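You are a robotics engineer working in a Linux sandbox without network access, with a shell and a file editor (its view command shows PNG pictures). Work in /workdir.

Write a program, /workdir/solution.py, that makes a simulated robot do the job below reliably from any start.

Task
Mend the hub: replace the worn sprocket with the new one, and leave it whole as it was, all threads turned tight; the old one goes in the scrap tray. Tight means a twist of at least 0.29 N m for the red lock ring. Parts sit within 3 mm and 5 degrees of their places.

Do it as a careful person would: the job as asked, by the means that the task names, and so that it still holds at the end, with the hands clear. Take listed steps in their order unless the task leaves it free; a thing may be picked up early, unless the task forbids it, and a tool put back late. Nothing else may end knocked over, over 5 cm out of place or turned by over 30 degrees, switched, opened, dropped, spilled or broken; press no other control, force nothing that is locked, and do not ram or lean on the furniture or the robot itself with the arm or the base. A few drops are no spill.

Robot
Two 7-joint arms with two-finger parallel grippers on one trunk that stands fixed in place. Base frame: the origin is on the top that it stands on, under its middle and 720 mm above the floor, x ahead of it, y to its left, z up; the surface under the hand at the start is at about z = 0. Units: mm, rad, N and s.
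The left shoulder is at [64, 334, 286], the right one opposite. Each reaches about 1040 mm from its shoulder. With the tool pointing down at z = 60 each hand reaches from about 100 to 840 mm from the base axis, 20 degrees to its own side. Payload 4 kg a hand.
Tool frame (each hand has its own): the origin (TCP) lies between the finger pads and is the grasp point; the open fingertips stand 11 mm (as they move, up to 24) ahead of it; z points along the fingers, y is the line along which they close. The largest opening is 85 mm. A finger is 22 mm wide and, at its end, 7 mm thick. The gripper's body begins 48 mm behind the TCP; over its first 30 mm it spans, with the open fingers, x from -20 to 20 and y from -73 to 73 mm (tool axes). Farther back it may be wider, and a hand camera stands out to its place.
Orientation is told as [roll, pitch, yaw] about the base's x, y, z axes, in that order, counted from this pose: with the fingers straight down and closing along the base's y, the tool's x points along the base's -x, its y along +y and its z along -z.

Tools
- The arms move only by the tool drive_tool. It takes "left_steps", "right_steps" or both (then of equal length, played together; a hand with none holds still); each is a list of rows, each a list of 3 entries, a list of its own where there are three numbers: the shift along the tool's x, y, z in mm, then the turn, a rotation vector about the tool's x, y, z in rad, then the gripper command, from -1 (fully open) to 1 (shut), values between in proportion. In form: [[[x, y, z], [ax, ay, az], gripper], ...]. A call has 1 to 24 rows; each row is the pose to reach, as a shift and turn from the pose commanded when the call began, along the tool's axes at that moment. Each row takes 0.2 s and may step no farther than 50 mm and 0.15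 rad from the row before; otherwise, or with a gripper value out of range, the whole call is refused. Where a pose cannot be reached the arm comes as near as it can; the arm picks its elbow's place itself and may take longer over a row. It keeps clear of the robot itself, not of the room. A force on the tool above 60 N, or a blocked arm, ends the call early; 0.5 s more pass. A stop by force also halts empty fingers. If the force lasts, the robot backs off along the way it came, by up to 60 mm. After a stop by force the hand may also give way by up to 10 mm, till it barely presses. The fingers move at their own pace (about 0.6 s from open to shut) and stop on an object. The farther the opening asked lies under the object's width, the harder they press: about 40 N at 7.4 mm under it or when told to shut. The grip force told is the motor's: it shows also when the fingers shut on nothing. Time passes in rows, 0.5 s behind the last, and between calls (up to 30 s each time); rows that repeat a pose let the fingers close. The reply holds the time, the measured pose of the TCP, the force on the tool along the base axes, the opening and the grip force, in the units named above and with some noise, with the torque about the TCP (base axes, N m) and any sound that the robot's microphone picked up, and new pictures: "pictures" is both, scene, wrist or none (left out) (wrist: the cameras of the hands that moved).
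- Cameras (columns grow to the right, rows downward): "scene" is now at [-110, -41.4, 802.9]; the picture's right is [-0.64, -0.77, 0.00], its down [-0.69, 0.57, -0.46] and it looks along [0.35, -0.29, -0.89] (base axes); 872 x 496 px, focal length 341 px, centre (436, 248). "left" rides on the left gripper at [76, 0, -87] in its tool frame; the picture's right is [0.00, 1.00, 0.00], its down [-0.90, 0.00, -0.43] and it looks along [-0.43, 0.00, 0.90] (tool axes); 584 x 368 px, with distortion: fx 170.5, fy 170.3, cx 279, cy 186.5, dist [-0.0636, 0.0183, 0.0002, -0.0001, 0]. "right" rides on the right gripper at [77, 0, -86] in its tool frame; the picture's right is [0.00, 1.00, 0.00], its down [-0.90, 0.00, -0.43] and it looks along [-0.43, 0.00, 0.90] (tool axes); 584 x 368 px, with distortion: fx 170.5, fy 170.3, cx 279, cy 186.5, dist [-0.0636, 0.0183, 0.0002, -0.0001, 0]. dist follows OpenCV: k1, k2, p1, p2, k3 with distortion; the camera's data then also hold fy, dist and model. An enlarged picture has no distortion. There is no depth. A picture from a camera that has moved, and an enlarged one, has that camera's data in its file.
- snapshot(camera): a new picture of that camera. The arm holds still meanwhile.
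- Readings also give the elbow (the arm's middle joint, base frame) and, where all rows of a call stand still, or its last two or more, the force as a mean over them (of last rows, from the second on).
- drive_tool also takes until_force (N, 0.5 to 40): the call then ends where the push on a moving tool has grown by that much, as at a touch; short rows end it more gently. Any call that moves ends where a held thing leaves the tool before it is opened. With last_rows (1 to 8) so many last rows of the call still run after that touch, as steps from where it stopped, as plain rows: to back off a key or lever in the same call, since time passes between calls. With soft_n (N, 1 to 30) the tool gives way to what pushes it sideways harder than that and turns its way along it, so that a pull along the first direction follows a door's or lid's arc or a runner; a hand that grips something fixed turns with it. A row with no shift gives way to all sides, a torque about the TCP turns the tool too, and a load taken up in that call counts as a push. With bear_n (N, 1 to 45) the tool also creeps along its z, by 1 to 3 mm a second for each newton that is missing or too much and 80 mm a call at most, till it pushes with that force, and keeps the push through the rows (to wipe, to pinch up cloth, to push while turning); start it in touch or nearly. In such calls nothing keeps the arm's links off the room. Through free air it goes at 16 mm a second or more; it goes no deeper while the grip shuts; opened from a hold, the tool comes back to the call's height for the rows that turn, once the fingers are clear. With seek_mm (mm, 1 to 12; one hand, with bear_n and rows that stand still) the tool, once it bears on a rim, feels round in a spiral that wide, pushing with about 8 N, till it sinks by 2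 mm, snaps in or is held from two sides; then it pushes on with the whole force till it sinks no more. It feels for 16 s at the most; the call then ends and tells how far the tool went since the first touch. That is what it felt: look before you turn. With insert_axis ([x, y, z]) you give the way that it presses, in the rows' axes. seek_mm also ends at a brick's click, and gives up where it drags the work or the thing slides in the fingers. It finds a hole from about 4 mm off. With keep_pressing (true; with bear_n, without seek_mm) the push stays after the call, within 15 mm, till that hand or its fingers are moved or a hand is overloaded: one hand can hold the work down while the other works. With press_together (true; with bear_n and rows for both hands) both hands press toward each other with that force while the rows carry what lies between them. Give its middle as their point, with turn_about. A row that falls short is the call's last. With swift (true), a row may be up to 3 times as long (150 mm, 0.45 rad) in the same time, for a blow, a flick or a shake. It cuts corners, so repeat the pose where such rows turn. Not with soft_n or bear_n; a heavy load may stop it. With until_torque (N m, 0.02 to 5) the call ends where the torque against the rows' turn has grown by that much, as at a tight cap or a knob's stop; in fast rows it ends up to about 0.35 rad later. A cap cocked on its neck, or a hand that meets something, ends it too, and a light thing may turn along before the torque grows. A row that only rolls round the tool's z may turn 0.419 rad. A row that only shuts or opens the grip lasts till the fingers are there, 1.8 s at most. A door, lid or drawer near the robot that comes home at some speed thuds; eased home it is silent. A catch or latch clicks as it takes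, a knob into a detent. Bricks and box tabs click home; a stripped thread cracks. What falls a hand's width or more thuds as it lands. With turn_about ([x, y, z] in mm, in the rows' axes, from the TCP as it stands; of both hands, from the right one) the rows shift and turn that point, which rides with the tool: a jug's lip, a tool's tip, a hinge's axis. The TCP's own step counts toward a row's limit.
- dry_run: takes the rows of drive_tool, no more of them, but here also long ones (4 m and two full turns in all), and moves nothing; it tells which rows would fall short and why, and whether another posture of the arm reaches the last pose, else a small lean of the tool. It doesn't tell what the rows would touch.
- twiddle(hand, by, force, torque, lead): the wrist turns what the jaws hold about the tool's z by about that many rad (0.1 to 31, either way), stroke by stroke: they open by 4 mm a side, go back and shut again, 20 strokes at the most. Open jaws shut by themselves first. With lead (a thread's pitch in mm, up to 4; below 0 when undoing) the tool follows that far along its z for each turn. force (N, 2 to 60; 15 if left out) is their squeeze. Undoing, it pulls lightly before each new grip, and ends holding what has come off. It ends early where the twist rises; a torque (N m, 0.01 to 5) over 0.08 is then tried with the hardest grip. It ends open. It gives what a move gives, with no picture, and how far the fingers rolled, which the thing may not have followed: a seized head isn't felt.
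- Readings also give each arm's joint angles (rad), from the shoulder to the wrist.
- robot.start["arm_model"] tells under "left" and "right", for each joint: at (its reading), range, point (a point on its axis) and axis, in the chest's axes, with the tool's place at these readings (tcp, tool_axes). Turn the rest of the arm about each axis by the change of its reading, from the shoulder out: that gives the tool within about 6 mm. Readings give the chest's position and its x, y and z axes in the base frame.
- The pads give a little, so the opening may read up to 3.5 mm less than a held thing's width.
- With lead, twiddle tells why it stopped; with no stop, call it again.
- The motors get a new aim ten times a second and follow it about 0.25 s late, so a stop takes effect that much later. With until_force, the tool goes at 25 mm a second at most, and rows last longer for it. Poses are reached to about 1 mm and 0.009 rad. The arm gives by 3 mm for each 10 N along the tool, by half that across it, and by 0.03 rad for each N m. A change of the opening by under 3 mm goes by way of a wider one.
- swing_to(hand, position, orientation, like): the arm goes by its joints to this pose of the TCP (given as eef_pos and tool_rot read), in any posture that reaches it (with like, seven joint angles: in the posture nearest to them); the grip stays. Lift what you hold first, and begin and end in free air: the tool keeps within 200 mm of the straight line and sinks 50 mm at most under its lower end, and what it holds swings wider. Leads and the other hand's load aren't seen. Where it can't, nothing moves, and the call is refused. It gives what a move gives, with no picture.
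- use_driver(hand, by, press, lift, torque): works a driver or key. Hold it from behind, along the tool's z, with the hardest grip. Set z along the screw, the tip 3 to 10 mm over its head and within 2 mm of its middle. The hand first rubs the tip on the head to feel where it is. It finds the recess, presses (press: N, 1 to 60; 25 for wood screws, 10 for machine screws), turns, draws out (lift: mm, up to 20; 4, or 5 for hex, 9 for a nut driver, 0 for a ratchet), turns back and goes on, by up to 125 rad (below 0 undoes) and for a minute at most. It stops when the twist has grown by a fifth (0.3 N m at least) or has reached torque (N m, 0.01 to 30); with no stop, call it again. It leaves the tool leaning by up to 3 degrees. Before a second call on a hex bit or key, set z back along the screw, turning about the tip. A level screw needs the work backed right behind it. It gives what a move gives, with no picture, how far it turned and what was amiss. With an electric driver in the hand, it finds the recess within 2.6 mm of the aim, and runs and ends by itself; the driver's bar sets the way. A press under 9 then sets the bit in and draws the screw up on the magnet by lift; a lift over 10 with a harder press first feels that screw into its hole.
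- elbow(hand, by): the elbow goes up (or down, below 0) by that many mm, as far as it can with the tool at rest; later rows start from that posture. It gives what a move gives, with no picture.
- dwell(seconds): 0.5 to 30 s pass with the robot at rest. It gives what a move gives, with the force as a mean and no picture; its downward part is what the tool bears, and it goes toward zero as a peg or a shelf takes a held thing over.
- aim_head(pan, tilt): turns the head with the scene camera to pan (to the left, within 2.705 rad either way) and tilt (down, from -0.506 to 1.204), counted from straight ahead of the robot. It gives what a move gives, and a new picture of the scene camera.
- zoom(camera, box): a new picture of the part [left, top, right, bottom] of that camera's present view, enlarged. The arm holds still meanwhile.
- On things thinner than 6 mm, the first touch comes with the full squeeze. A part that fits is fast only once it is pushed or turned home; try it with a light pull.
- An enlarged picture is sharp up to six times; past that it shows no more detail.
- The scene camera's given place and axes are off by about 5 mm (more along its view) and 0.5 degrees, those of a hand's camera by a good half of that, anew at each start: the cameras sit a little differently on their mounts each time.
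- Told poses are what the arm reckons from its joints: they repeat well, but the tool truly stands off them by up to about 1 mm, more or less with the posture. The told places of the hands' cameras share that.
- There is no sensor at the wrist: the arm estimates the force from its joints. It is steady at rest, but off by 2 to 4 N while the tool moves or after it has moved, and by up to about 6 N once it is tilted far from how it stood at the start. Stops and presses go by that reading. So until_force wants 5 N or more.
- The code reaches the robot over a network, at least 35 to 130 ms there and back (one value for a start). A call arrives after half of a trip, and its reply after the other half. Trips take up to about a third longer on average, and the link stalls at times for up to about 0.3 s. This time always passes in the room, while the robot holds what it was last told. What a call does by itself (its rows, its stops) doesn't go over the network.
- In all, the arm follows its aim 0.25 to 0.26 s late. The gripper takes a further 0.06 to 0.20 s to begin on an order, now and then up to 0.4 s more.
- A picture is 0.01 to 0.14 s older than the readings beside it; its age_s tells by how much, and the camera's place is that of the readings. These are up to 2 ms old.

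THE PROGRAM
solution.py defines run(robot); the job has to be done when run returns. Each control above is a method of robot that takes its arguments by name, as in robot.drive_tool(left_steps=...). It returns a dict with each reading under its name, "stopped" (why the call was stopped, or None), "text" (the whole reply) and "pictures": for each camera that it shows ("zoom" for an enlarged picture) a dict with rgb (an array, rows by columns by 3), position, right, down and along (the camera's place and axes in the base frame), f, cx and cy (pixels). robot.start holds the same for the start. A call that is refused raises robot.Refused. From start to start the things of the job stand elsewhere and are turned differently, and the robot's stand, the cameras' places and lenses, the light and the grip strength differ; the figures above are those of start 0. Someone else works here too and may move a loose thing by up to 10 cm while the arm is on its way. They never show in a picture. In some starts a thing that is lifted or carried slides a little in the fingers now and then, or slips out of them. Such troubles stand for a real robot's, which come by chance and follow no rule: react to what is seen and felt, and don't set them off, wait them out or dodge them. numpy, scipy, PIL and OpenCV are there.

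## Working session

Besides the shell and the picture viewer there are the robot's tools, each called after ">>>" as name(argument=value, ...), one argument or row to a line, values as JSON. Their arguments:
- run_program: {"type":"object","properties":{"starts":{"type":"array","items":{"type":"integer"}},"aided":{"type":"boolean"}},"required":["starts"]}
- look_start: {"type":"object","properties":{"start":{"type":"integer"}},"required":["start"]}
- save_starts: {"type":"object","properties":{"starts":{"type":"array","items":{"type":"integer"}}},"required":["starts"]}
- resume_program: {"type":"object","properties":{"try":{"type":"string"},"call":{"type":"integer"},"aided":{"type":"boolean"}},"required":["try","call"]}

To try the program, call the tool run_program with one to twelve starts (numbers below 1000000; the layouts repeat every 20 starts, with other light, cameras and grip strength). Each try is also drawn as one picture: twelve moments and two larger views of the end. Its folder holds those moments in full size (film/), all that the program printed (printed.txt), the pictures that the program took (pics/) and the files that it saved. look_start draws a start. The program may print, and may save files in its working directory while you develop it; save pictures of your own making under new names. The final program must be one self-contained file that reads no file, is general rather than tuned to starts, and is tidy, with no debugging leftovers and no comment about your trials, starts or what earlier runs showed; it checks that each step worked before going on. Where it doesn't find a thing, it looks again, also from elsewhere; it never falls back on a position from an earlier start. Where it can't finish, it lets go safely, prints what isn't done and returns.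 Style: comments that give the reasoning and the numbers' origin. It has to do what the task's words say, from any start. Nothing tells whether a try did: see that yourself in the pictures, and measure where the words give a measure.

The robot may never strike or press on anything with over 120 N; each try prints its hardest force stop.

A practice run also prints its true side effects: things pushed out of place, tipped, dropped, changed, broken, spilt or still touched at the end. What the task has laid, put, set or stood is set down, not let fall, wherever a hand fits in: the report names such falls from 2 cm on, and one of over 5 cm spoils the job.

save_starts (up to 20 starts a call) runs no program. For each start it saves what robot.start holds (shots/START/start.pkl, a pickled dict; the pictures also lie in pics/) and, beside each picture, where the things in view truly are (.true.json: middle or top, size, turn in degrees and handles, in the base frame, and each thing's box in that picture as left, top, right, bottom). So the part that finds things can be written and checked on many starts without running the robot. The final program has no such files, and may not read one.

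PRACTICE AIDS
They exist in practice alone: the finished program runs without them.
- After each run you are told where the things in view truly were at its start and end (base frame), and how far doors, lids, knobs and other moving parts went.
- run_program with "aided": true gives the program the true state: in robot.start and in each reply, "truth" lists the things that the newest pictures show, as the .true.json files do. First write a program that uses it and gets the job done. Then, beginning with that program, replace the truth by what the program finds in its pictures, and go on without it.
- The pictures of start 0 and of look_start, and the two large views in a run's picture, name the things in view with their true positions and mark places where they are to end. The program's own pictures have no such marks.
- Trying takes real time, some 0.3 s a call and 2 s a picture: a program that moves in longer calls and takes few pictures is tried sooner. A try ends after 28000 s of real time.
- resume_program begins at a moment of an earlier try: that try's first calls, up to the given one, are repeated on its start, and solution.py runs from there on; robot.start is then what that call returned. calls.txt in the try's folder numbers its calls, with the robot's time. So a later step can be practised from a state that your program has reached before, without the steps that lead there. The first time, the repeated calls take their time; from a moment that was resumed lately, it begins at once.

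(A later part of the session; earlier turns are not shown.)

>>> resume_program(
  try="026_start38",
  call=188,
)

```text
start 38: the program ran to its end; ended at 327 s after 4 calls; force stops 0; side effects: none; picture: runs/027_start38/film.png
truly, at the start (base frame, mm): new sprocket middle [147.0, 125.0, 21.0], turned -103.0 degrees; black chain guard middle [210.0, -50.0, 67.0], turned -90.0 degrees; red lock ring middle [210.0, -50.0, 79.0], turned -90.0 degrees; worn sprocket middle [210.0, -50.0, 60.0], turned -90.0 degrees; scrap tray top [240.0, -280.0, 4.0], turned -90.0 degrees; leaflet middle [546.0, -120.0, 133.0], turned -104.0 degrees; scrap tray middle [240.0, -280.0, 13.0], turned -90.0 degrees
truly, at the end (base frame, mm): new sprocket middle [210.0, -50.0, 60.0], turned -30.0 degrees; black chain guard middle [210.0, -50.0, 67.0], turned -90.0 degrees; red lock ring middle [47.0, -123.0, 27.0], turned -120.0 degrees; worn sprocket middle [238.0, -278.0, 6.0], turned -160.0 degrees; scrap tray top [240.0, -280.0, 4.0], turned -90.0 degrees
[ 1.28  1.14 -1.34  1.9   1.53  1.73  0.56] [  28.4 -133.5  111.5]
lift160 swing_to was refused: it found no way there; nothing moved
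lift260 swing_to was refused: it found no way there; nothing moved
tenth ok [ 1.18  0.94 -1.11  1.8   1.29  1.7   0.87] [ 148.7 -105.4  153. ] 321.8
1.5 [ 0.34 -0.1  -0.25  1.39 -0.03  1.84  2.54] [ 0.32 -0.09 -0.27  1.38 -0.03  1.84  2.54] [272.5 172.2 481.6] 327.4
```

>>> resume_program(
  try="025_start31",
  call=153,
)

```text
start 31: the program ran to its end; ended at 274 s after 4 calls; force stops 0; side effects: none; picture: runs/028_start31/film.png
truly, at the start (base frame, mm): new sprocket middle [773.0, 43.0, 21.0], turned -151.0 degrees; black chain guard middle [600.0, 90.0, 67.0], turned -180.0 degrees; red lock ring middle [600.0, 90.0, 79.0], turned -180.0 degrees; worn sprocket middle [600.0, 90.0, 60.0], turned -180.0 degrees; scrap tray top [370.0, 60.0, 4.0], turned -180.0 degrees; leaflet middle [556.0, -303.0, 133.0], turned -172.0 degrees; scrap tray middle [370.0, 60.0, 13.0], turned -180.0 degrees
truly, at the end (base frame, mm): new sprocket middle [773.0, 43.0, 21.0], turned -151.0 degrees; black chain guard middle [808.0, 275.0, 5.0], turned -180.0 degrees; red lock ring middle [549.0, 275.0, 8.0], turned -112.0 degrees; worn sprocket middle [480.0, 81.0, 24.0], turned 156.0 degrees; scrap tray top [365.0, 60.0, 4.0], turned -180.0 degrees
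[ 0.88  0.64  0.1   0.78 -1.84 -0.74  0.63] [ 742.7 -119.1  662.9]
1.5 [ 1.4   0.1   0.53  1.1  -0.73  0.61  1.46] [ 345.5  -230.74  789.89] swing_to was refused: it found no way there; nothing moved
0.75 [ 1.14  0.37  0.31  0.94 -1.29 -0.06  1.04] [ 1.14  0.36  0.32  0.95 -1.28 -0.06  1.04] [ 520.1 -255.7  856.4] 273.4
0.75 [ 1.4   0.1   0.53  1.1  -0.73  0.61  1.46] [ 345.5  -230.74  789.89] swing_to was refused: it found no way there; nothing moved
0.4 [ 1.27  0.23  0.43  1.02 -1.01  0.28  1.25] [ 413.66 -264.04  847.7 ] swing_to was refused: it found no way there; nothing moved
```

```bash
cd /workdir/dev; ls; wc -l src/*; cat build.sh; cat sum.sh; cat ed.py
```

```text
a1.py
build.sh
dbg.py
drop.py
e1.py
e2.py
e3.py
e4.py
e5.py
e6.py
e7.py
ed.py
final_v2.py
flip.py
g.py
k0.py
k1.py
kin.py
lib.py
mk.sh
mounts.pkl
src
src_v1
src_v2
src_v3
sum.sh
t1.py
t10.py
t11.py
t12.py
t13.py
t14.py
t15.py
t16.py
t17.py
t18.py
t19.py
t2.py
t20.py
t21.py
t22.py
t23.py
t24.py
t3.py
t3f.py
t4.py
t5.py
t6.py
t7.py
t8.py
t9.py
u.py
view.py
x1.py
x2.py
x3.py
  156 src/p1.py
  187 src/p2.py
  155 src/p3.py
  204 src/p4.py
  228 src/p5.py
  399 src/p6.py
 1329 total
#!/bin/bash
cd /workdir/dev
if [ "$1" = final ]; then cat src/p[1-9].py | grep -v '#DBG' > ../solution.py; else cat src/p[1-9].py dbg.py "$@" > ../solution.py; fi
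python3 -m py_compile ../solution.py && wc ../solution.py; rm -rf ../__pycache__
#!/bin/bash
for d in /workdir/runs/$1_start*; do echo "== $(basename $d) $(tail -2 $d/printed.txt | tr '\n' ' ' | cut -c1-200)"; grep -h "TROUBLE\|REFUSED" $d/log.txt | cut -c1-130 | uniq -c | head -${2:-8}; done
def sub(f, a, b):
    s=open(f).read(); assert s.count(a)==1, (f, s.count(a), a[:60]); open(f,'w').write(s.replace(a,b))
def between(f, start, end, new):
    s=open(f).read(); i=s.index(start); j=s.index(end, i) if end else len(s); open(f,'w').write(s[:i]+new+s[j:])
```

```bash
cd /workdir/dev; cat src/p1* src/p2*
```

```text
"""Mend the hub: ring off, guard off, worn sprocket to the tray, new sprocket on, guard on, ring tight.

The head camera finds the parts and the free room; the hand cameras measure each part just before it is
gripped, while it is held and after it is let go. Units are mm, rad, N and N m. A pose is a 4 x 4 matrix
in the base frame, and the bench top is z = 0.
"""
import contextlib
import copy
import itertools
import math

import cv2
import numpy as np
from scipy import ndimage
from scipy.spatial.transform import Rotation


class Trouble(Exception):
    """A step did not work, for the reason given."""


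class Lost(Trouble):
    """A part is not where it was last seen."""

    def __init__(self, part):
        super().__init__(f"the {part.name} is not in sight")
        self.part = part


# ---------------------------------------------------------------------------------------------- geometry

UP = np.array([0.0, 0.0, 1.0])
SIXTH = math.pi / 3


def turn(vector):
    return Rotation.from_rotvec(vector).as_matrix()


def pose(position=(0, 0, 0), axes=np.eye(3)):
    matrix = np.eye(4)
    matrix[:3, :3], matrix[:3, 3] = axes, position
    return matrix


def level(xy, z, yaw=0.0):
    return pose((xy[0], xy[1], z), turn(yaw * UP))


def nudge(move):
    """The pose that shifts by the first three numbers and turns by the rotation vector of the last three."""
    return pose(move[:3], turn(move[3:]))


def six(matrix):
    """The six numbers of which nudge makes this pose."""
    return np.r_[matrix[:3, 3], Rotation.from_matrix(matrix[:3, :3]).as_rotvec()]


def raised(matrix, by):
    return pose(by * UP) @ matrix


def apply(matrix, points):
    """Points moved by a pose, or a list of points moved by each of many poses."""
    shift = matrix[:3, 3] if matrix.ndim == 2 else matrix[..., None, :3, 3]
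    return points @ np.swapaxes(matrix[..., :3, :3], -1, -2) + shift


def inverse(matrix):
    return np.linalg.inv(matrix)


def yaw_of(matrix):
    return math.atan2(matrix[1, 0], matrix[0, 0])


def tilt_of(matrix):
    return math.acos(min(1.0, abs(matrix[2, 2])))


def wrap(angle, period=2 * math.pi):
    return (angle + period / 2) % period - period / 2


def apart(a, b):
    """The distance between two poses, seen from above."""
    return float(np.linalg.norm(a[:2, 3] - b[:2, 3]))


def around(count, start=0.0):
    """Horizontal unit vectors, evenly spread."""
    angles = start + np.arange(count) * 2 * math.pi / count
    return np.column_stack([np.cos(angles), np.sin(angles), np.zeros(count)])


# ------------------------------------------------------------------------------------------------- parts

def circle(middle, radius, wall):
    """The edge of a hole (radius above 0) or a rim (below 0): points, normals, wall height, curvature."""
    out = around(max(12, int(min(abs(radius), 40) * 3.5)))
    return np.asarray(middle) + abs(radius) * out, -np.sign(radius) * out, wall, max(1 / radius, 0.0)


def side(out, distance, length, wall):
    """A straight outer edge, told like a circle."""
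    points = distance * out + np.outer(np.linspace(-length / 2, length / 2, 40), np.cross(UP, out))
    return points, np.tile(out, (len(points), 1)), wall, 0.0


class Part:
    """A flat part as the cameras see it. Its origin is the middle of its top; normals point off the material."""

    def __init__(self, name, radius, height, edges, face, period=0.0):
        self.name, self.radius, self.height = name, radius, height
        self.face = face        # points on the top, for its colour
        self.period = period    # the turn after which it looks the same; 0 for a round part
        self.points, self.normals = (np.vstack([edge[i] for edge in edges]) for i in (0, 1))
        self.walls, self.bends = (np.concatenate([np.full(len(edge[0]), edge[i]) for edge in edges])
                                  for i in (2, 3))

    def outline(self, eye):
        """The points and normals of the edges that show from eye (part frame).

        A wall that faces away shows its upper edge. One that faces the eye shows its lower edge, unless the
        near side of a narrow hole hides that, and its upper edge too where the two lie 2.5 mm apart.
        """
        ray = eye - self.points
        slant = ray[:, :2] * (self.walls / (ray[:, 2] + self.walls))[:, None]
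        facing = (slant * self.normals[:, :2]).sum(1)
        lower = (facing > 0) & ((slant ** 2).sum(1) * self.bends < 1.6 * facing)
        upper = (facing <= 0) | (facing > 2.5)
        return (np.vstack([self.points[upper], (self.points - np.outer(self.walls, UP))[lower]]),
                np.vstack([self.normals[upper], self.normals[lower]]))


def plate(name, radius, height, sheet, hole_circle, hole, rim):
    """Six big holes (the first on the x axis), six pin holes between them, and the bore."""
    edges = [circle((0, 0, 0), 20.35, height)] + ([circle((0, 0, 0), -radius, sheet)] if rim else [])
    edges += [circle(hole_circle * out, hole, sheet) for out in around(6)]
    edges += [circle(31.0 * out, 4.4, height) for out in around(6, SIXTH / 2)]
    face = np.vstack([28 * around(6), 45 * around(6, SIXTH / 2), 60 * around(6, SIXTH / 2)])
    part = Part(name, radius, height, edges, face, SIXTH)
    part.hole_circle, part.hole = hole_circle, hole
    return part


# Sizes as measured on the parts. A sprocket's teeth make no circle, so only its holes are fitted.
GUARD = plate("chain guard", 82.0, 9.0, 3.0, 56.0, 12.5, rim=True)
WORN = plate("worn sprocket", 73.5, 4.0, 4.0, 52.1, 11.0, rim=False)
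NEW = plate("new sprocket", 73.5, 4.0, 4.0, 52.1, 11.0, rim=False)
RING = Part("lock ring", 28.0, 16.0, [circle((0, 0, 0), -27.55, 16.0), circle((0, 0, 0), 18.4, 0.0)],
            22.5 * around(12))
AXLE = Part("axle", 18.0, 10.0, [circle((0, 0, 0), -18.0, 10.0)], 8 * around(6))
TRAY = Part("scrap tray", 135.0, 25.0, [side(out, 100.0, 170.0, 25.0) for out in around(4)],
            np.vstack([side(out, 93.0, 170.0, 0.0)[0] for out in around(4)]), math.pi / 2)


# ------------------------------------------------------------------------------------------------ vision

class View:
    """A picture with its camera; mount corrects the camera's told pose, in the camera's own axes."""

    def __init__(self, picture, mount=np.eye(4)):
        axes = np.column_stack([picture[key] for key in ("right", "down", "along")])
        self.told = pose(picture["position"], Rotation.from_matrix(axes).as_matrix())
        self.pose = self.told @ mount
        self.focal = np.array([picture["f"], picture.get("fy") or picture["f"]])
        self.centre = np.array([picture["cx"], picture["cy"]])
        self.radial = picture["dist"][:2] if picture.get("dist") is not None else (0.0, 0.0)
        self.size = np.array(picture["rgb"].shape[1::-1])
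        self.rgb = cv2.GaussianBlur(np.asarray(picture["rgb"], np.float32), (0, 0), 0.7)

    def pixels(self, local):
        """Pixel places of points given in the camera's axes; what lies behind it falls outside."""
        flat = local[..., :2] / np.maximum(local[..., 2:], 1.0)
        r2 = np.minimum((flat ** 2).sum(-1, keepdims=True), 4.0)
        spots = flat * (1 + r2 * (self.radial[0] + r2 * self.radial[1])) * self.focal + self.centre
        return np.where(local[..., 2:] > 1.0, spots, -1.0)

    def project(self, points):
        return self.pixels(apply(inverse(self.pose), points))

    def inside(self, spots):
        return ((spots > 2) & (spots < self.size - 2)).all(-1)

    def sample(self, image, spots):
        spots = np.clip(spots, -2, 2000).astype(np.float32) - 0.5
        return cv2.remap(image, spots, None, cv2.INTER_LINEAR, borderMode=cv2.BORDER_REPLICATE)

    def reds(self):
        """The same view with red things white and all else black (gold reaches 0.2 here, red starts at 0.35)."""
        redness = (self.rgb[..., :1] - self.rgb[..., 1:2]) / (self.rgb.sum(-1, keepdims=True) + 10)
        other = copy.copy(self)
        other.rgb = cv2.GaussianBlur(np.repeat(np.clip((redness - 0.22) * 10, 0, 1) * 200, 3, -1), (0, 0), 1.0)
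        return other


def grid(half, step):
    """Points of a square about the origin; the first index runs along x, the second along y."""
    ticks = np.arange(-half, half + step / 2, step)
    x, y = np.meshgrid(ticks, ticks, indexing="ij")
    return np.stack([x, y, np.zeros_like(x)], -1)


def search(view, part, planes, half, step, count=1):
    """The likeliest poses of a part whose top lies in the xy plane of one of some poses, within half of its origin.

    The picture is laid flat on each plane, and the directions of its edges are matched with the part's.
    Angles are doubled, so it does not matter which side of an edge is the brighter.
    """
    view = view.reds() if part in (RING, TRAY) and step >= 2 else view
    reach = int(part.radius / step) + 2
    points = grid(half + reach * step, step)
    yaws = np.arange(0, part.period, math.radians(5)) if part.period else [0.0]
    kernels = np.zeros((len(yaws), 2 * reach + 1, 2 * reach + 1), complex)
    for kernel, yaw in zip(kernels, yaws):
        cells = np.rint(part.points @ turn(yaw * UP).T / step).astype(int)[:, :2] + reach
        np.add.at(kernel, tuple(cells.T), ((part.normals @ [1, 1j, 0]) * np.exp(1j * yaw)) ** 2)
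    peaks = []
    for plane in planes:
        spots = view.project(apply(plane, points))
        # In logarithms an edge is as strong in shadow as in light; the offset keeps dark grain down.
        flat = cv2.GaussianBlur(np.log(view.sample(view.rgb, spots) + 25), (0, 0), 0.7)
        gx, gy = np.gradient(flat, axis=(0, 1))
        field = ((gx + 1j * gy) ** 2).sum(-1) / ((gx ** 2 + gy ** 2).sum(-1) + 0.03 ** 2) * view.inside(spots)
        scores = np.array([sum(cv2.filter2D(np.float32(take(field)), -1, np.float32(take(kernel)))
                               for take in (np.real, np.imag)) for kernel in kernels])[:, reach:-reach, reach:-reach]
        best = scores.max(0)
        cells = np.argwhere(best == ndimage.maximum_filter(best, reach))
        for i, j in cells[np.argsort(-best[tuple(cells.T)], kind="stable")[:count]]:
            peaks.append((best[i, j], plane @ level(points[i + reach, j + reach], 0, yaws[scores[:, i, j].argmax()])))
    return [at for _, at in sorted(peaks, key=lambda peak: -peak[0])[:count]]


def find_edges(view, part, at, reach):
    """Looks across the expected outline, reach px either way, for the strongest edge.

    Gives the outline's points (part frame), the edges' pixels, the normals there, and a weight each.
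    """
    points, normals = part.outline(apply(inverse(at), view.pose[:3, 3]))
    spots = view.project(apply(at, points))
    along = view.project(apply(at, points + 0.5 * np.cross(UP, normals))) - spots
    across = along[:, ::-1] * [1, -1] / np.maximum(np.linalg.norm(along, axis=1, keepdims=True), 1e-9)
    offsets = np.arange(-reach - 1, reach + 1.25, 0.5)
    profile = view.sample(view.rgb, spots[:, None] + offsets[:, None] * across[:, None])
    change = profile[:, 2:] - profile[:, :-2]
    slope = np.linalg.norm(change, axis=-1)
    strength = np.linalg.norm(change / (profile[:, 1:-1] + 25), axis=-1)[:, 1:-1]
    crest = (slope[:, 1:-1] >= slope[:, 2:]) & (slope[:, 1:-1] > slope[:, :-2])
    merit = crest * np.minimum(strength, 0.3) * np.exp(-(offsets[2:-2] / reach) ** 2)
    rows, k = np.arange(len(points)), merit.argmax(1)
    before, peak, after = (slope[rows, k + i] for i in range(3))
    offset = offsets[k + 2] + 0.25 * np.clip((before - after) / (before - 2 * peak + after - 1e-6), -1, 1)
    # A change of 3 % a pixel is the grain of the picture; from 8 % on it is a plain edge.
    weight = np.clip(((crest * strength)[rows, k] - 0.03) / 0.05, 0, 1) * view.inside(spots)
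    return points, spots + offset[:, None] * across, across, weight


def misfit(view, camera, at, edges):
    points, spots, across, weight = edges
    return ((view.pixels(apply(inverse(camera) @ at, points)) - spots) * across).sum(1) * weight


def solve(errors, doubts, scale):
    """Gauss-Newton from zero. Errors well over scale count for little; doubts say how far each unknown may be off."""
    doubts = np.asarray(doubts, float)
    x = np.zeros(len(doubts))
    base = errors(x)
    slopes = np.column_stack([(errors(step) - base) * 100 for step in np.diag(doubts / 100)])
    for _ in range(12):
        weights = 1 / (1 + ((base + slopes @ x) / scale) ** 2) ** 2
        x = np.linalg.solve(slopes.T * weights @ slopes + np.eye(len(x)), -slopes.T * weights @ base)
    return x * doubts


ALL, SLIDE, SHIFT = (0, 1, 2, 3, 4, 5), (0, 1, 5), (0, 1, 2)
SEEN = 0.33     # of a part's outline; fingers hide some of a true one, and chance gives a false one about 0.2


def fit(view, part, at, free=ALL, doubt=4.0):
    """Refines a pose that is right within doubt mm; free lists the freedoms (of x, y, z and turns about them).

    Gives the pose and the share of the outline that lies on an edge of the picture.
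    """
    view = view.reds() if part is TRAY else view
    axes = np.eye(6)[[i for i in free if i != 5 or part.period]]
    px_per_mm = view.focal[0] / np.linalg.norm(at[:3, 3] - view.pose[:3, 3])
    for reach in np.ceil(np.geomspace(max(doubt * px_per_mm, 2), 1.99, 7)):
        edges = find_edges(view, part, at, reach)
        at = at @ nudge(solve(lambda x: misfit(view, view.pose, at @ nudge(x @ axes), edges),
                              axes @ [5, 5, 5, 0.1, 0.1, 0.1], reach / 2) @ axes)
    edges = find_edges(view, part, at, 3.0)
    on_edge = np.abs(misfit(view, view.pose, at, edges)) < 1.0 * edges[3]
    return at, float((edges[3] * on_edge).mean())


def aligned(at, like, part):
    """Of the poses that look the same as at, the one that is turned most like the given one."""
    offset = yaw_of(inverse(at) @ like)
    return at @ level((0, 0), 0, offset - wrap(offset, part.period) if part.period else offset)


def has_colour(view, part, at):
    """Tells the parts apart where their shapes do not: (R - B) / (R + B) is 0.7 on gold and 0.2 on brown."""
    red, green, blue = view.sample(view.rgb, view.project(apply(at, part.face))[None])[0].T + 1
    if part in (RING, TRAY):    # the hand and its load may hide more than half of these
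        return np.mean(red - green > 0.2 * (red + green + blue)) > 0.3
    return (np.median((red - blue) / (red + blue)) > 0.45) == (part is NEW)


def recognise(view, part, guesses):
    """The best of the fits from some guesses, or None if the picture does not show the part there."""
    fits = [fit(view, part, guess, SLIDE if part is TRAY else ALL) for guess in guesses]
    if part is RING:    # a circle looks much the same at two tilts, so it is also fitted from lying level
        levels = [fit(view, part, level(at[:2, 3], at[2, 3], yaw_of(at)), SHIFT)[0] for at, _ in fits]
        fits += [fit(view, part, at, ALL, 1.0) for at in levels]
    at, share = max(((at, share * has_colour(view, part, at)) for at, share in fits), key=lambda found: found[1])
    # Guard and worn sprocket are both dark, and each one's holes fit the other's fairly well.
    rival = {GUARD: WORN, WORN: GUARD}.get(part)
    log('  fit', part.name, show(at), 'share %.2f' % share, 'rival %.2f' % (fit(view, rival, at, ALL, 8.0)[1] if rival else 0))  #DBG
    if share < (0.25 if part is TRAY else SEEN) or rival and fit(view, rival, at, ALL, 8.0)[1] > share:
        return None
    return at


def fit_mount(views, part, fits, at):
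    """The camera's true pose on its mount and a level part's place, from views at several rolls of the hand.

    An error of the mount turns with the hand and the part does not, which tells the two apart;
    the part's known height gives the error along the view.
    """
    edges = [find_edges(view, part, aligned(found, at, part), 2.0) for view, found in zip(views, fits)]
    mount, slide = np.eye(4), np.eye(6)[list(SLIDE)]

    def errors(x):
        return np.concatenate([misfit(view, view.told @ mount @ nudge(x[:6]), at @ nudge(x[6:] @ slide), seen)
                               for view, seen in zip(views, edges)])

    for scale in (30.0, 3.0, 1.0):
        x = solve(errors, [3, 3, 3, 0.003, 0.003, 0.001, 20, 20, 0.1], scale)
        mount, at = mount @ nudge(x[:6]), at @ nudge(x[6:] @ slide)
    return mount, at
```

```bash
cd /workdir/dev; cat src/p3* src/p4*
```

```text
# -------------------------------------------------------------------------------------------- arms and room

# The arm of robot.start["arm_model"] in closed form: its joints turn about z and y by turns.
HANDS = ("left", "right")
SHOULDER = {"left": np.array([60.0, 330.0, 286.0]), "right": np.array([60.0, -330.0, 286.0])}
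SIGNS = {"left": np.array([-1, 1, 1, 1, 1, 1, 1]), "right": np.array([1, 1, -1, 1, -1, 1, -1])}
UPPER_ARM, FOREARM, WRIST_TO_TCP = 420.8, 314.3, 309.5
LIMITS = np.array([3.05, 2.2, 3.05, 2.53, 3.05, 2.04, 3.05])

# Balls (x, y, z, radius) that cover the hand from the knuckles back, with its two cameras, in the tool frame.
HAND_BALLS = np.array([[0, 50, -55, 23], [0, -50, -55, 23], [0, 0, -85, 38], [0, 0, -125, 42], [0, 0, -170, 47],
                       [0, 0, -215, 47], [0, 0, -260, 50], [76, 0, -95, 25], [50, 25, -155, 30],
                       [50, -25, -155, 30]], float)
# Balls that cover the mast of the head, with its foot, and the column under each shoulder.
MAST_BALLS = np.vstack([np.linspace([0, 0, 90, 38], [-130, 0, 730, 38], 14), [0, 0, 40, 72], [45, 0, 85, 40]])
COLUMN_BALLS = {hand: np.linspace([x, y, 30, 55], [x, y, z, 55], 5) for hand, (x, y, z) in SHOULDER.items()}


def hinges(first, *angles):
    """The product of turns about z and y by turns, the first about axis number first."""
    axes = np.eye(3)
    for n, angle in enumerate(angles):
        vectors = np.multiply.outer(angle, np.eye(3)[first if n % 2 == 0 else 3 - first])
        axes = axes @ turn(vectors.reshape(-1, 3)).reshape(np.shape(angle) + (3, 3))
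    return axes


def forward(hand, joints):
    """Elbow, wrist, TCP and tool axes for joint angles (..., 7)."""
    a = np.moveaxis(joints * SIGNS[hand], -1, 0)
    upper = hinges(2, a[0], a[1])
    fore = upper @ hinges(2, a[2], a[3])
    tool = fore @ hinges(2, a[4], a[5], a[6] + math.pi)
    elbow = SHOULDER[hand] + UPPER_ARM * upper[..., 2]
    wrist = elbow + FOREARM * fore[..., 2]
    return elbow, wrist, wrist + WRIST_TO_TCP * tool[..., 2], tool


def backward(hand, tools, swivel, flip):
    """Joint angles along ways of tool poses (..., n, 4, 4), with the third joint at swivel.

    flip is the sign of the sixth joint. The angles run on without jumps, so they may leave their range.
    """
    x, y, z = np.moveaxis(tools[..., :3, 3] - WRIST_TO_TCP * tools[..., :3, 2] - SHOULDER[hand], -1, 0)
    a3 = np.full_like(x, swivel * SIGNS[hand][2])
    a4 = np.arccos(np.clip((x * x + y * y + z * z - UPPER_ARM ** 2 - FOREARM ** 2) / (2 * UPPER_ARM * FOREARM), -1, 1))
    aside = FOREARM * np.sin(a4) * np.sin(a3)
    out = np.sqrt(np.maximum(x * x + y * y - aside ** 2, 0))
    a1 = np.arctan2(y, x) - np.arctan2(aside, out)
    a2 = np.arctan2(out, z) - np.arctan2(FOREARM * np.sin(a4) * np.cos(a3), UPPER_ARM + FOREARM * np.cos(a4))
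    a4 = np.where(out > 0, a4, math.pi)     # nearer to the shoulder's axis than this swivel can reach
    m = np.swapaxes(hinges(2, a1, a2, a3, a4), -1, -2) @ tools[..., :3, :3] @ turn(math.pi * UP)
    a5 = np.arctan2(flip * m[..., 1, 2], flip * m[..., 0, 2])
    a6 = flip * np.arccos(np.clip(m[..., 2, 2], -1, 1))
    a7 = np.arctan2(flip * m[..., 2, 1], -flip * m[..., 2, 0])
    return np.unwrap(wrap(np.stack([a1, a2, a3, a4, a5, a6, a7], -1) * SIGNS[hand]), axis=-2)


def joint_room(joints):
    """How far ways (..., n, 7) keep from the joints' ends, a stretched elbow and a straight wrist."""
    ends = (LIMITS - np.abs(joints)).min(-1)
    return np.minimum(ends, np.minimum(joints[..., 3] - 0.3, np.abs(joints[..., 5]) - 0.1)).min(-1)


def lifted(hand, joints, height):
    """The posture after the TCP has risen straight up to a height, or as far toward it as the joints allow."""
    tool = pose(*forward(hand, joints)[2:])
    if tool[2, 3] >= height:
        return joints
    tools = np.array([raised(tool, by) for by in np.linspace(0, height - tool[2, 3], 12)])
    postures = backward(hand, tools, joints[2], math.copysign(1, joints[5]))
    spare = joint_room(postures[:, None])
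    return postures[spare >= min(spare[0], 0)][-1]


def arm_balls(hand, joints):
    """Balls (..., 20, 4) that cover hand, forearm and upper arm."""
    elbow, wrist, tcp, axes = (value[..., None, :] if value.shape == np.shape(joints)[:-1] + (3,) else value
                               for value in forward(hand, joints))
    shares = np.linspace(0, 0.8, 5)[:, None]
    middles = np.concatenate([tcp + HAND_BALLS[:, :3] @ np.swapaxes(axes, -1, -2), wrist + shares * (elbow - wrist),
                              elbow + shares * (SHOULDER[hand] - elbow)], -2)
    radii = np.broadcast_to(np.r_[HAND_BALLS[:, 3], [52.0] * 10], middles.shape[:-1])
    return np.concatenate([middles, radii[..., None]], -1)


def gap(balls, others):
    """The least gap between each of balls (..., 4) and any of others (n, 4)."""
    middles = balls[..., :3]
    squares = (middles ** 2).sum(-1)[..., None] + (others[:, :3] ** 2).sum(-1) - 2 * middles @ others[:, :3].T
    return (np.sqrt(np.maximum(squares, 0)) - others[:, 3]).min(-1) - balls[..., 3]


def blobs(mask, least):
    """The connected patches of a mask that have at least so many cells, thin lines and specks left out."""
    labels, count = ndimage.label(ndimage.binary_opening(mask, np.ones((3, 3))))
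    return [labels == n for n in range(1, count + 1) if (labels == n).sum() >= least]


def hull(masks, shape):
    """The convex hull of the given patches together."""
    filled = np.zeros(shape, np.uint8)
    if masks:
        cv2.fillConvexPoly(filled, cv2.convexHull(np.argwhere(np.any(masks, 0))[:, ::-1].astype(np.int32)), 1)
    return filled > 0


class Room:
    """A map from one picture of the head: where the bench is bare, and where something tall or a wall stands.

    known are balls around the robot and the parts; what they hide is neither bare nor an obstacle.
    """
    STEP, HALF, MIDDLE = 10.0, 900.0, np.array([300.0, 0.0, 0.0])
    TALL = 270.0    # all else on the bench counts as high as the leaflet

    def __init__(self, view, hub, known):
        self.cells = grid(self.HALF, self.STEP) + self.MIDDLE
        spots = view.project(self.cells)
        logs = np.log(cv2.GaussianBlur(view.rgb, (0, 0), 1.2) + 8)
        layers = np.dstack([logs[..., 0] - logs[..., 2], logs[..., 1], np.hypot(*np.gradient(logs.mean(-1)))])
        warmth, light, rough = np.moveaxis(view.sample(layers, spots), -1, 0)
        rays = self.cells - view.pose[:3, 3]
        rays /= np.linalg.norm(rays, axis=-1, keepdims=True)
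        sights = known[:, :3] - view.pose[:3, 3]
        hidden = ((sights ** 2).sum(1) - (rays @ sights.T) ** 2 < (known[:, 3] + 18) ** 2).any(-1)
        plain = view.inside(spots) & (rough < 0.03)
        near = np.linalg.norm(self.cells[..., :2] - hub[:2, 3], axis=-1) < 350
        # The bench is the coolest plain surface near the hub; floor, paper and arms are 0.13 or more warmer.
        sample = plain & near & ~hidden
        if sample.sum() < 100:
            raise Trouble("the head does not see the bench")
        tint = np.percentile(warmth[sample], 30)
        like = plain & (np.abs(warmth - tint) < 0.07)
        like &= light > np.median(light[sample & like]) - 0.5
        patches = [patch for patch in blobs(like, 40) if (patch & near).any()]
        bare, bench = np.any([np.zeros_like(like), *patches], 0), hull(patches, like.shape)
        tall = np.zeros_like(bare)
        for patch in blobs(bench & view.inside(spots) & ~like & ~hidden, 100):
            tall |= hull([patch], like.shape)
        wall = hull(blobs(~bench & view.inside(spots) & ~hidden & (warmth > tint + 0.5), 400), like.shape)
        self.ranges = {name: ndimage.distance_transform_edt(~mask) * self.STEP if mask.any() else
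                       np.full(mask.shape, self.HALF) for name, mask in
                       (("bare", ~bare), ("tall", tall), ("wall", wall))}

    def range(self, name, points):
        """The level distance from points to the nearest cell that is not bare, or is tall, or is wall."""
        index = np.rint((points[..., :2] - self.cells[0, 0, :2]) / self.STEP)
        index = np.clip(index, 0, len(self.cells) - 1).astype(int)
        return self.ranges[name][index[..., 0], index[..., 1]]

    def gap(self, balls):
        above = np.maximum(balls[..., 2] - self.TALL, 0)
        return np.minimum(np.hypot(self.range("tall", balls), above), self.range("wall", balls)) - balls[..., 3]


# ---------------------------------------------------------------------------------------------- planning

# Heights of the parts' tops where they belong: the stack on the hub, the new sprocket on its rest, the tray.
ON_HUB = {WORN: 62.0, NEW: 62.0, GUARD: 71.0, RING: 87.0}
AXLE_TOP, AXLE_SHOULDER = 83.0, 81.0
ON_REST, TRAY_FLOOR = 23.0, 4.0
PITCH, THREAD = 1.5, 6.0    # of the ring's thread: its lead in one turn, and its length
STROKE = 4.4                # of the wrist's 6.1 rad of roll; the rest is room to spare
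LEAN = math.radians(30)     # enough for a finger's corner to enter a hole; more is often out of reach
DEPTH = 5.2                 # of that corner under a plate's top: through the sheet and a little more
RING_HOLD = 9.0             # of the TCP over the ring's top: the fingertips stay 5 mm short of what it lies on
# A part that is this much too high has not gone home: the axle's shoulder holds the ring up by 4 mm, the pins
# hold the guard up by 8 and a sprocket by 12. The height of a sprocket in the hand reads up to 3 mm high.
SLACK = {RING: 3.0, GUARD: 4.5, WORN: 8.0, NEW: 8.0}
FLAT = 0.087                # the 5 degrees that a part may be off; its tilt is measured to about 2
TOUCH = 8.0                 # N; the force reading is off by up to 4 N on the move
PROVEN_TWIST = 0.5          # N m: the 0.29 that is asked, and twice what a mean of three readings is off by
FIRM_TWIST = 0.65           # N m: sought for good measure; about what the pads can bear at a weak grip
DOWN = np.diag([-1.0, 1.0, -1.0])


def finger_reach(opening):
    """How far the fingertips stand ahead of the TCP: they swing on 57.5 mm links, 11 mm ahead when open."""
    return math.sqrt(57.5 ** 2 - (opening / 2 - 5.5) ** 2) - 33.0


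def grip_width(part):
    """The opening that is read when the fingers hold the part."""
    return 55.0 if part is RING else part.hole_circle * math.sqrt(3) - 2 * part.hole


def free_width(part):
    """The opening at which the fingers pass the part by 5 mm a side, and still stand free in a plate's holes."""
    return grip_width(part) + 11.0


def grips(part):
    """The tool poses, in the part's frame, in which it can be gripped.

    The ring is taken from above by its rim.
    A plate is wider than the gripper opens. The hand leans, puts the lower corner of each
    finger into one of two big holes that lie 120 degrees apart, and squeezes the web between
    them. That line passes close to the plate's middle, and the camera looks straight down on the bore.
    """
    if part is RING:
        return [level((0, 0), 0, n * SIXTH / 2) @ pose(RING_HOLD * UP, DOWN) for n in range(12)]
    axes = turn([0, -LEAN, 0]) @ turn(math.pi * UP) @ DOWN
    # The finger's section with the plate's top reaches farther ahead of the corner than behind it.
    corner = np.array([-part.hole_circle / 2 - 0.8 * DEPTH / math.tan(2 * LEAN), 0, -DEPTH])
    grip = pose(corner + axes @ [11.0, 0, -finger_reach(grip_width(part))], axes)
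    return [level((0, 0), 0, n * SIXTH) @ grip for n in range(6)]


def hover(at):
    """The pose from which the hand comes down to this one: high enough to see a part and all around it."""
    return raised(at, max(160 - at[2, 3], 40))


def rolled(tool, angles):
    return np.array([tool @ nudge([0, 0, 0, 0, 0, angle]) for angle in angles])


class Planner:
    """Knows where things are, and rates ways of the hands by their room to the joints' ends and to obstacles."""
    SWIVELS = (0.0, 0.5, -0.5, 1.0, -1.0)

    def __init__(self):
        self.room = None
        self.hub = None         # the guard's pose as it was found on the hub
        self.at = {}            # the last seen pose of each part and of the tray
        self.joints = {}        # the posture of each arm while it waits
        self.failed = []        # (hand, tool pose) of what did not work
        self.bumps = []         # (x, y, radius, top) of what was felt where the bench seemed bare
        self.kept = None        # the place on the bench that is kept for the guard

    def on_hub(self, part):
        return apart(self.at[part], self.hub) < 8 and tilt_of(self.at[part]) < 0.25

    def posts(self, but=()):
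        """Upright cylinders (x, y, radius, top) around the things on the bench."""
        plates = any(self.on_hub(part) for part in (WORN, NEW, GUARD) if part not in but)
        posts = [[*self.hub[:2, 3], 82.0 if plates else 45.0, AXLE_TOP], [*self.hub[:2, 3], 100.0, 22.0]]
        posts += [[*at[:2, 3], part.radius, at[2, 3] + part.radius * math.sin(tilt_of(at))]
                  for part, at in self.at.items() if part not in but]
        return np.array(posts + self.bumps)

    def gaps(self, hand, joints):
        """An arm's least gaps along ways of joint angles (..., n, 7): to the things around, and to the robot."""
        other = HANDS[hand == "left"]
        balls, posts = arm_balls(hand, joints), self.posts()
        aside = np.linalg.norm(balls[..., None, :2] - posts[:, :2], axis=-1) - posts[:, 2]
        over = np.hypot(np.maximum(aside, 0), np.maximum(balls[..., 2:3] - posts[:, 3], 0)).min(-1) - balls[..., 3]
        # The robot refuses ways that come near the resting arm or its fingers, so that arm counts 20 mm thicker.
        resting = np.vstack([arm_balls(other, self.joints[other]), [*forward(other, self.joints[other])[2], 50]])
        body = gap(balls, np.vstack([MAST_BALLS, COLUMN_BALLS[other], resting + [0, 0, 0, 20]]))
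        # The parts' places are known to a few mm, so a third of the room will do there.
        return (np.minimum(self.room.gap(balls), over * 3).min((-1, -2)),
                np.minimum(body.min((-1, -2)), gap(balls[..., :13, :], COLUMN_BALLS[hand]).min((-1, -2))))

    def rate(self, hand, tools, swivel, flip):
        """The cost of ways of tool poses (..., n, 4, 4): 0 with room to spare, infinite where they don't go."""
        joints = backward(hand, tools, swivel, flip)
        spare, (things, robot) = joint_room(joints), self.gaps(hand, joints)
        cost = (1 - np.minimum(spare / 0.4, 1)) ** 2 + 2 * (1 - np.minimum(np.minimum(things, robot) / 60, 1)) ** 2
        for failed_hand, tool in self.failed:
            if failed_hand == hand:
                same = (np.abs(tools - tool)[..., :3, :] < [0.25, 0.25, 0.25, 40]).all((-1, -2))
                cost = cost + 0.6 * same.any(-1)
        # The balls are wider than the robot, and the arm keeps clear of it by itself, so they may overlap a little.
        return np.where((spare > 0.02) & (things > 5) & (robot > -20), cost, np.inf)

    def routes(self, hand, start, goal):
        """Lists of postures that lead the empty hand from over one posture to over another, the best first.

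        It crosses by the joints, as low as leaves room to spare; the long way leads through the arm's rest.
        """
        found = []
        for vias, height in itertools.product(([], [self.joints[hand]]), (160.0, 260.0, 360.0, 460.0)):
            stations = [lifted(hand, start, height), *vias, lifted(hand, goal, height)]
            across = np.vstack([np.linspace(a, b, 24) for a, b in zip(stations, stations[1:])])
            fingers = np.insert(forward(hand, across)[2], 3, 50.0, axis=-1)
            things, robot = self.gaps(hand, across)
            things = min(things, self.room.gap(fingers).min(), 3 * (fingers[:, 2].min() - 120))
            if things > 0:
                found.append((height / 200 + 5 * len(vias) - min(things, robot + 20, 50), stations))
        return [stations for _, stations in sorted(found, key=lambda route: route[0])]

    def options(self, tools, handicaps):
        """All (cost, hand, number of the way, swivel, flip) for ways of tool poses, the cheapest first."""
        found = [(cost + 0.15 * abs(swivel) + 0.3 * (flip < 0) + handicap, hand, n, swivel, flip)
                 for hand, handicap in handicaps.items() for swivel in self.SWIVELS for flip in (1, -1)
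                 for n, cost in enumerate(self.rate(hand, tools, swivel, flip)) if cost < np.inf]
        return sorted(found)

    def spots(self, part):
        """Places to put a part by, on bare bench and away from the other things, with a cost each."""
        cells, posts = self.room.cells[::2, ::2].reshape(-1, 3), self.posts(but=[part])
        if part is RING and self.on_hub(GUARD):
            posts = np.vstack([posts, [*self.kept[:2, 3], GUARD.radius + 15, 0]])
        free = (np.linalg.norm(cells[:, None, :2] - posts[:, :2], axis=-1) - posts[:, 2]).min(1)
        free = np.minimum(free, self.room.range("bare", cells)) - max(part.radius, 42.0)
        costs = np.linalg.norm(cells[:, :2] - self.hub[:2, 3], axis=1) / 400 + (1 - np.minimum(free / 50, 1))
        found = []
        for n in np.argsort(costs):
            if free[n] > 12 and all(np.linalg.norm(cells[n] - cell) > 70 for cell, _ in found):
                found.append((cells[n], costs[n]))
                if len(found) == 24:
                    break
        return found

    def goals(self, part, place):
        """The poses in which a part may be put on the "hub", in the "tray" or on the "bench", and their costs."""
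        if place == "hub":
            count = 12 if part is RING else 6
            top = ON_HUB[part] + THREAD * (part is RING)
            # Any sixth of a turn fits the pins; the guard goes back as it was if the arm allows it.
            return (np.array([level(self.hub[:2, 3], top, yaw_of(self.hub) + n * 2 * math.pi / count)
                              for n in range(count)]), 1.5 * (np.arange(count) > 0) * (part is GUARD))
        spots = self.spots(part) if place == "bench" else [(self.at[TRAY][:2, 3], 0.0)]
        if not spots:
            raise Trouble(f"there is no bare bench for the {part.name}")
        top = part.height + TRAY_FLOOR * (place == "tray")
        return (np.array([level(xy, top, n * SIXTH / 3) for xy, _ in spots for n in range(18)]),
                np.repeat([cost for _, cost in spots], 18))

    def carries(self, part, start, goals):
        """Ways of a part from start to each goal and up again (goals, 15, 4, 4), and their costs.

        They run straight and level, and as low as the things on the way allow, so that a slip is a short fall.
        The last pose stands for the hand's way off, and back when it fetches the part again.
        """
        shares, posts = np.linspace(0, 1, 12), self.posts(but=[part])
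        moves = goals[:, :2, 3] - start[:2, 3]
        turns = wrap(np.arctan2(goals[:, 1, 0], goals[:, 0, 0]) - yaw_of(start))
        xy = start[:2, 3] + shares[:, None] * moves[:, None]
        near = np.linalg.norm(xy[..., None, :] - posts[:, :2], axis=-1) < posts[:, 2] + part.radius + 25
        need = np.maximum((near * posts[:, 3]).max(-1), TRAY.height) + 15 + part.height
        spans = np.abs(shares - shares[:, None]) * np.linalg.norm(moves, axis=1)[:, None, None]
        ways = np.tile(np.eye(4), xy.shape[:2] + (1, 1))
        ways[..., :3, :3] = hinges(2, yaw_of(start) + np.outer(turns, shares))
        ways[..., :2, 3], ways[..., 2, 3] = xy, (need[:, None] - 1.5 * spans).max(-1)
        balls = np.insert(apply(ways, part.radius * around(10)), 3, 0.0, axis=-1)
        clear = np.minimum(self.room.gap(balls), gap(balls, np.vstack([MAST_BALLS, *COLUMN_BALLS.values()])))
        # Where the part lies and where it belongs there is room for it, however tight.
        clear = clear[:, 1:-1].min((1, 2))
        costs = np.where(clear > 5, (1 - np.minimum(clear / 40, 1)) ** 2 + 0.15 * np.abs(turns), np.inf)
        ends = np.array([[goal, hover(goal)] for goal in goals])
        return np.concatenate([np.tile(start, (len(goals), 1, 1, 1)), ways, ends], 1), costs

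    def plan_take(self, part, place, handicaps):
        """The hand, grip, swivel and flip with which a part is best taken to a place, and its goal there; or None."""
        start, holds = self.at[part], grips(part)
        goals, goal_costs = self.goals(part, place)
        ways, way_costs = self.carries(part, start, goals)
        tools = np.array([[start @ grip, hover(start @ grip)] for grip in holds])
        least, best = np.inf, None
        for cost, hand, n, swivel, flip in self.options(tools, handicaps)[:24 if place == "bench" else None]:
            if cost + goal_costs.min() < least:
                totals = cost + self.rate(hand, ways @ holds[n], swivel, flip) + goal_costs + way_costs
                if totals.min() < least:
                    least, best = totals.min(), (hand, holds[n], swivel, flip, goals[totals.argmin()])
        return best
```

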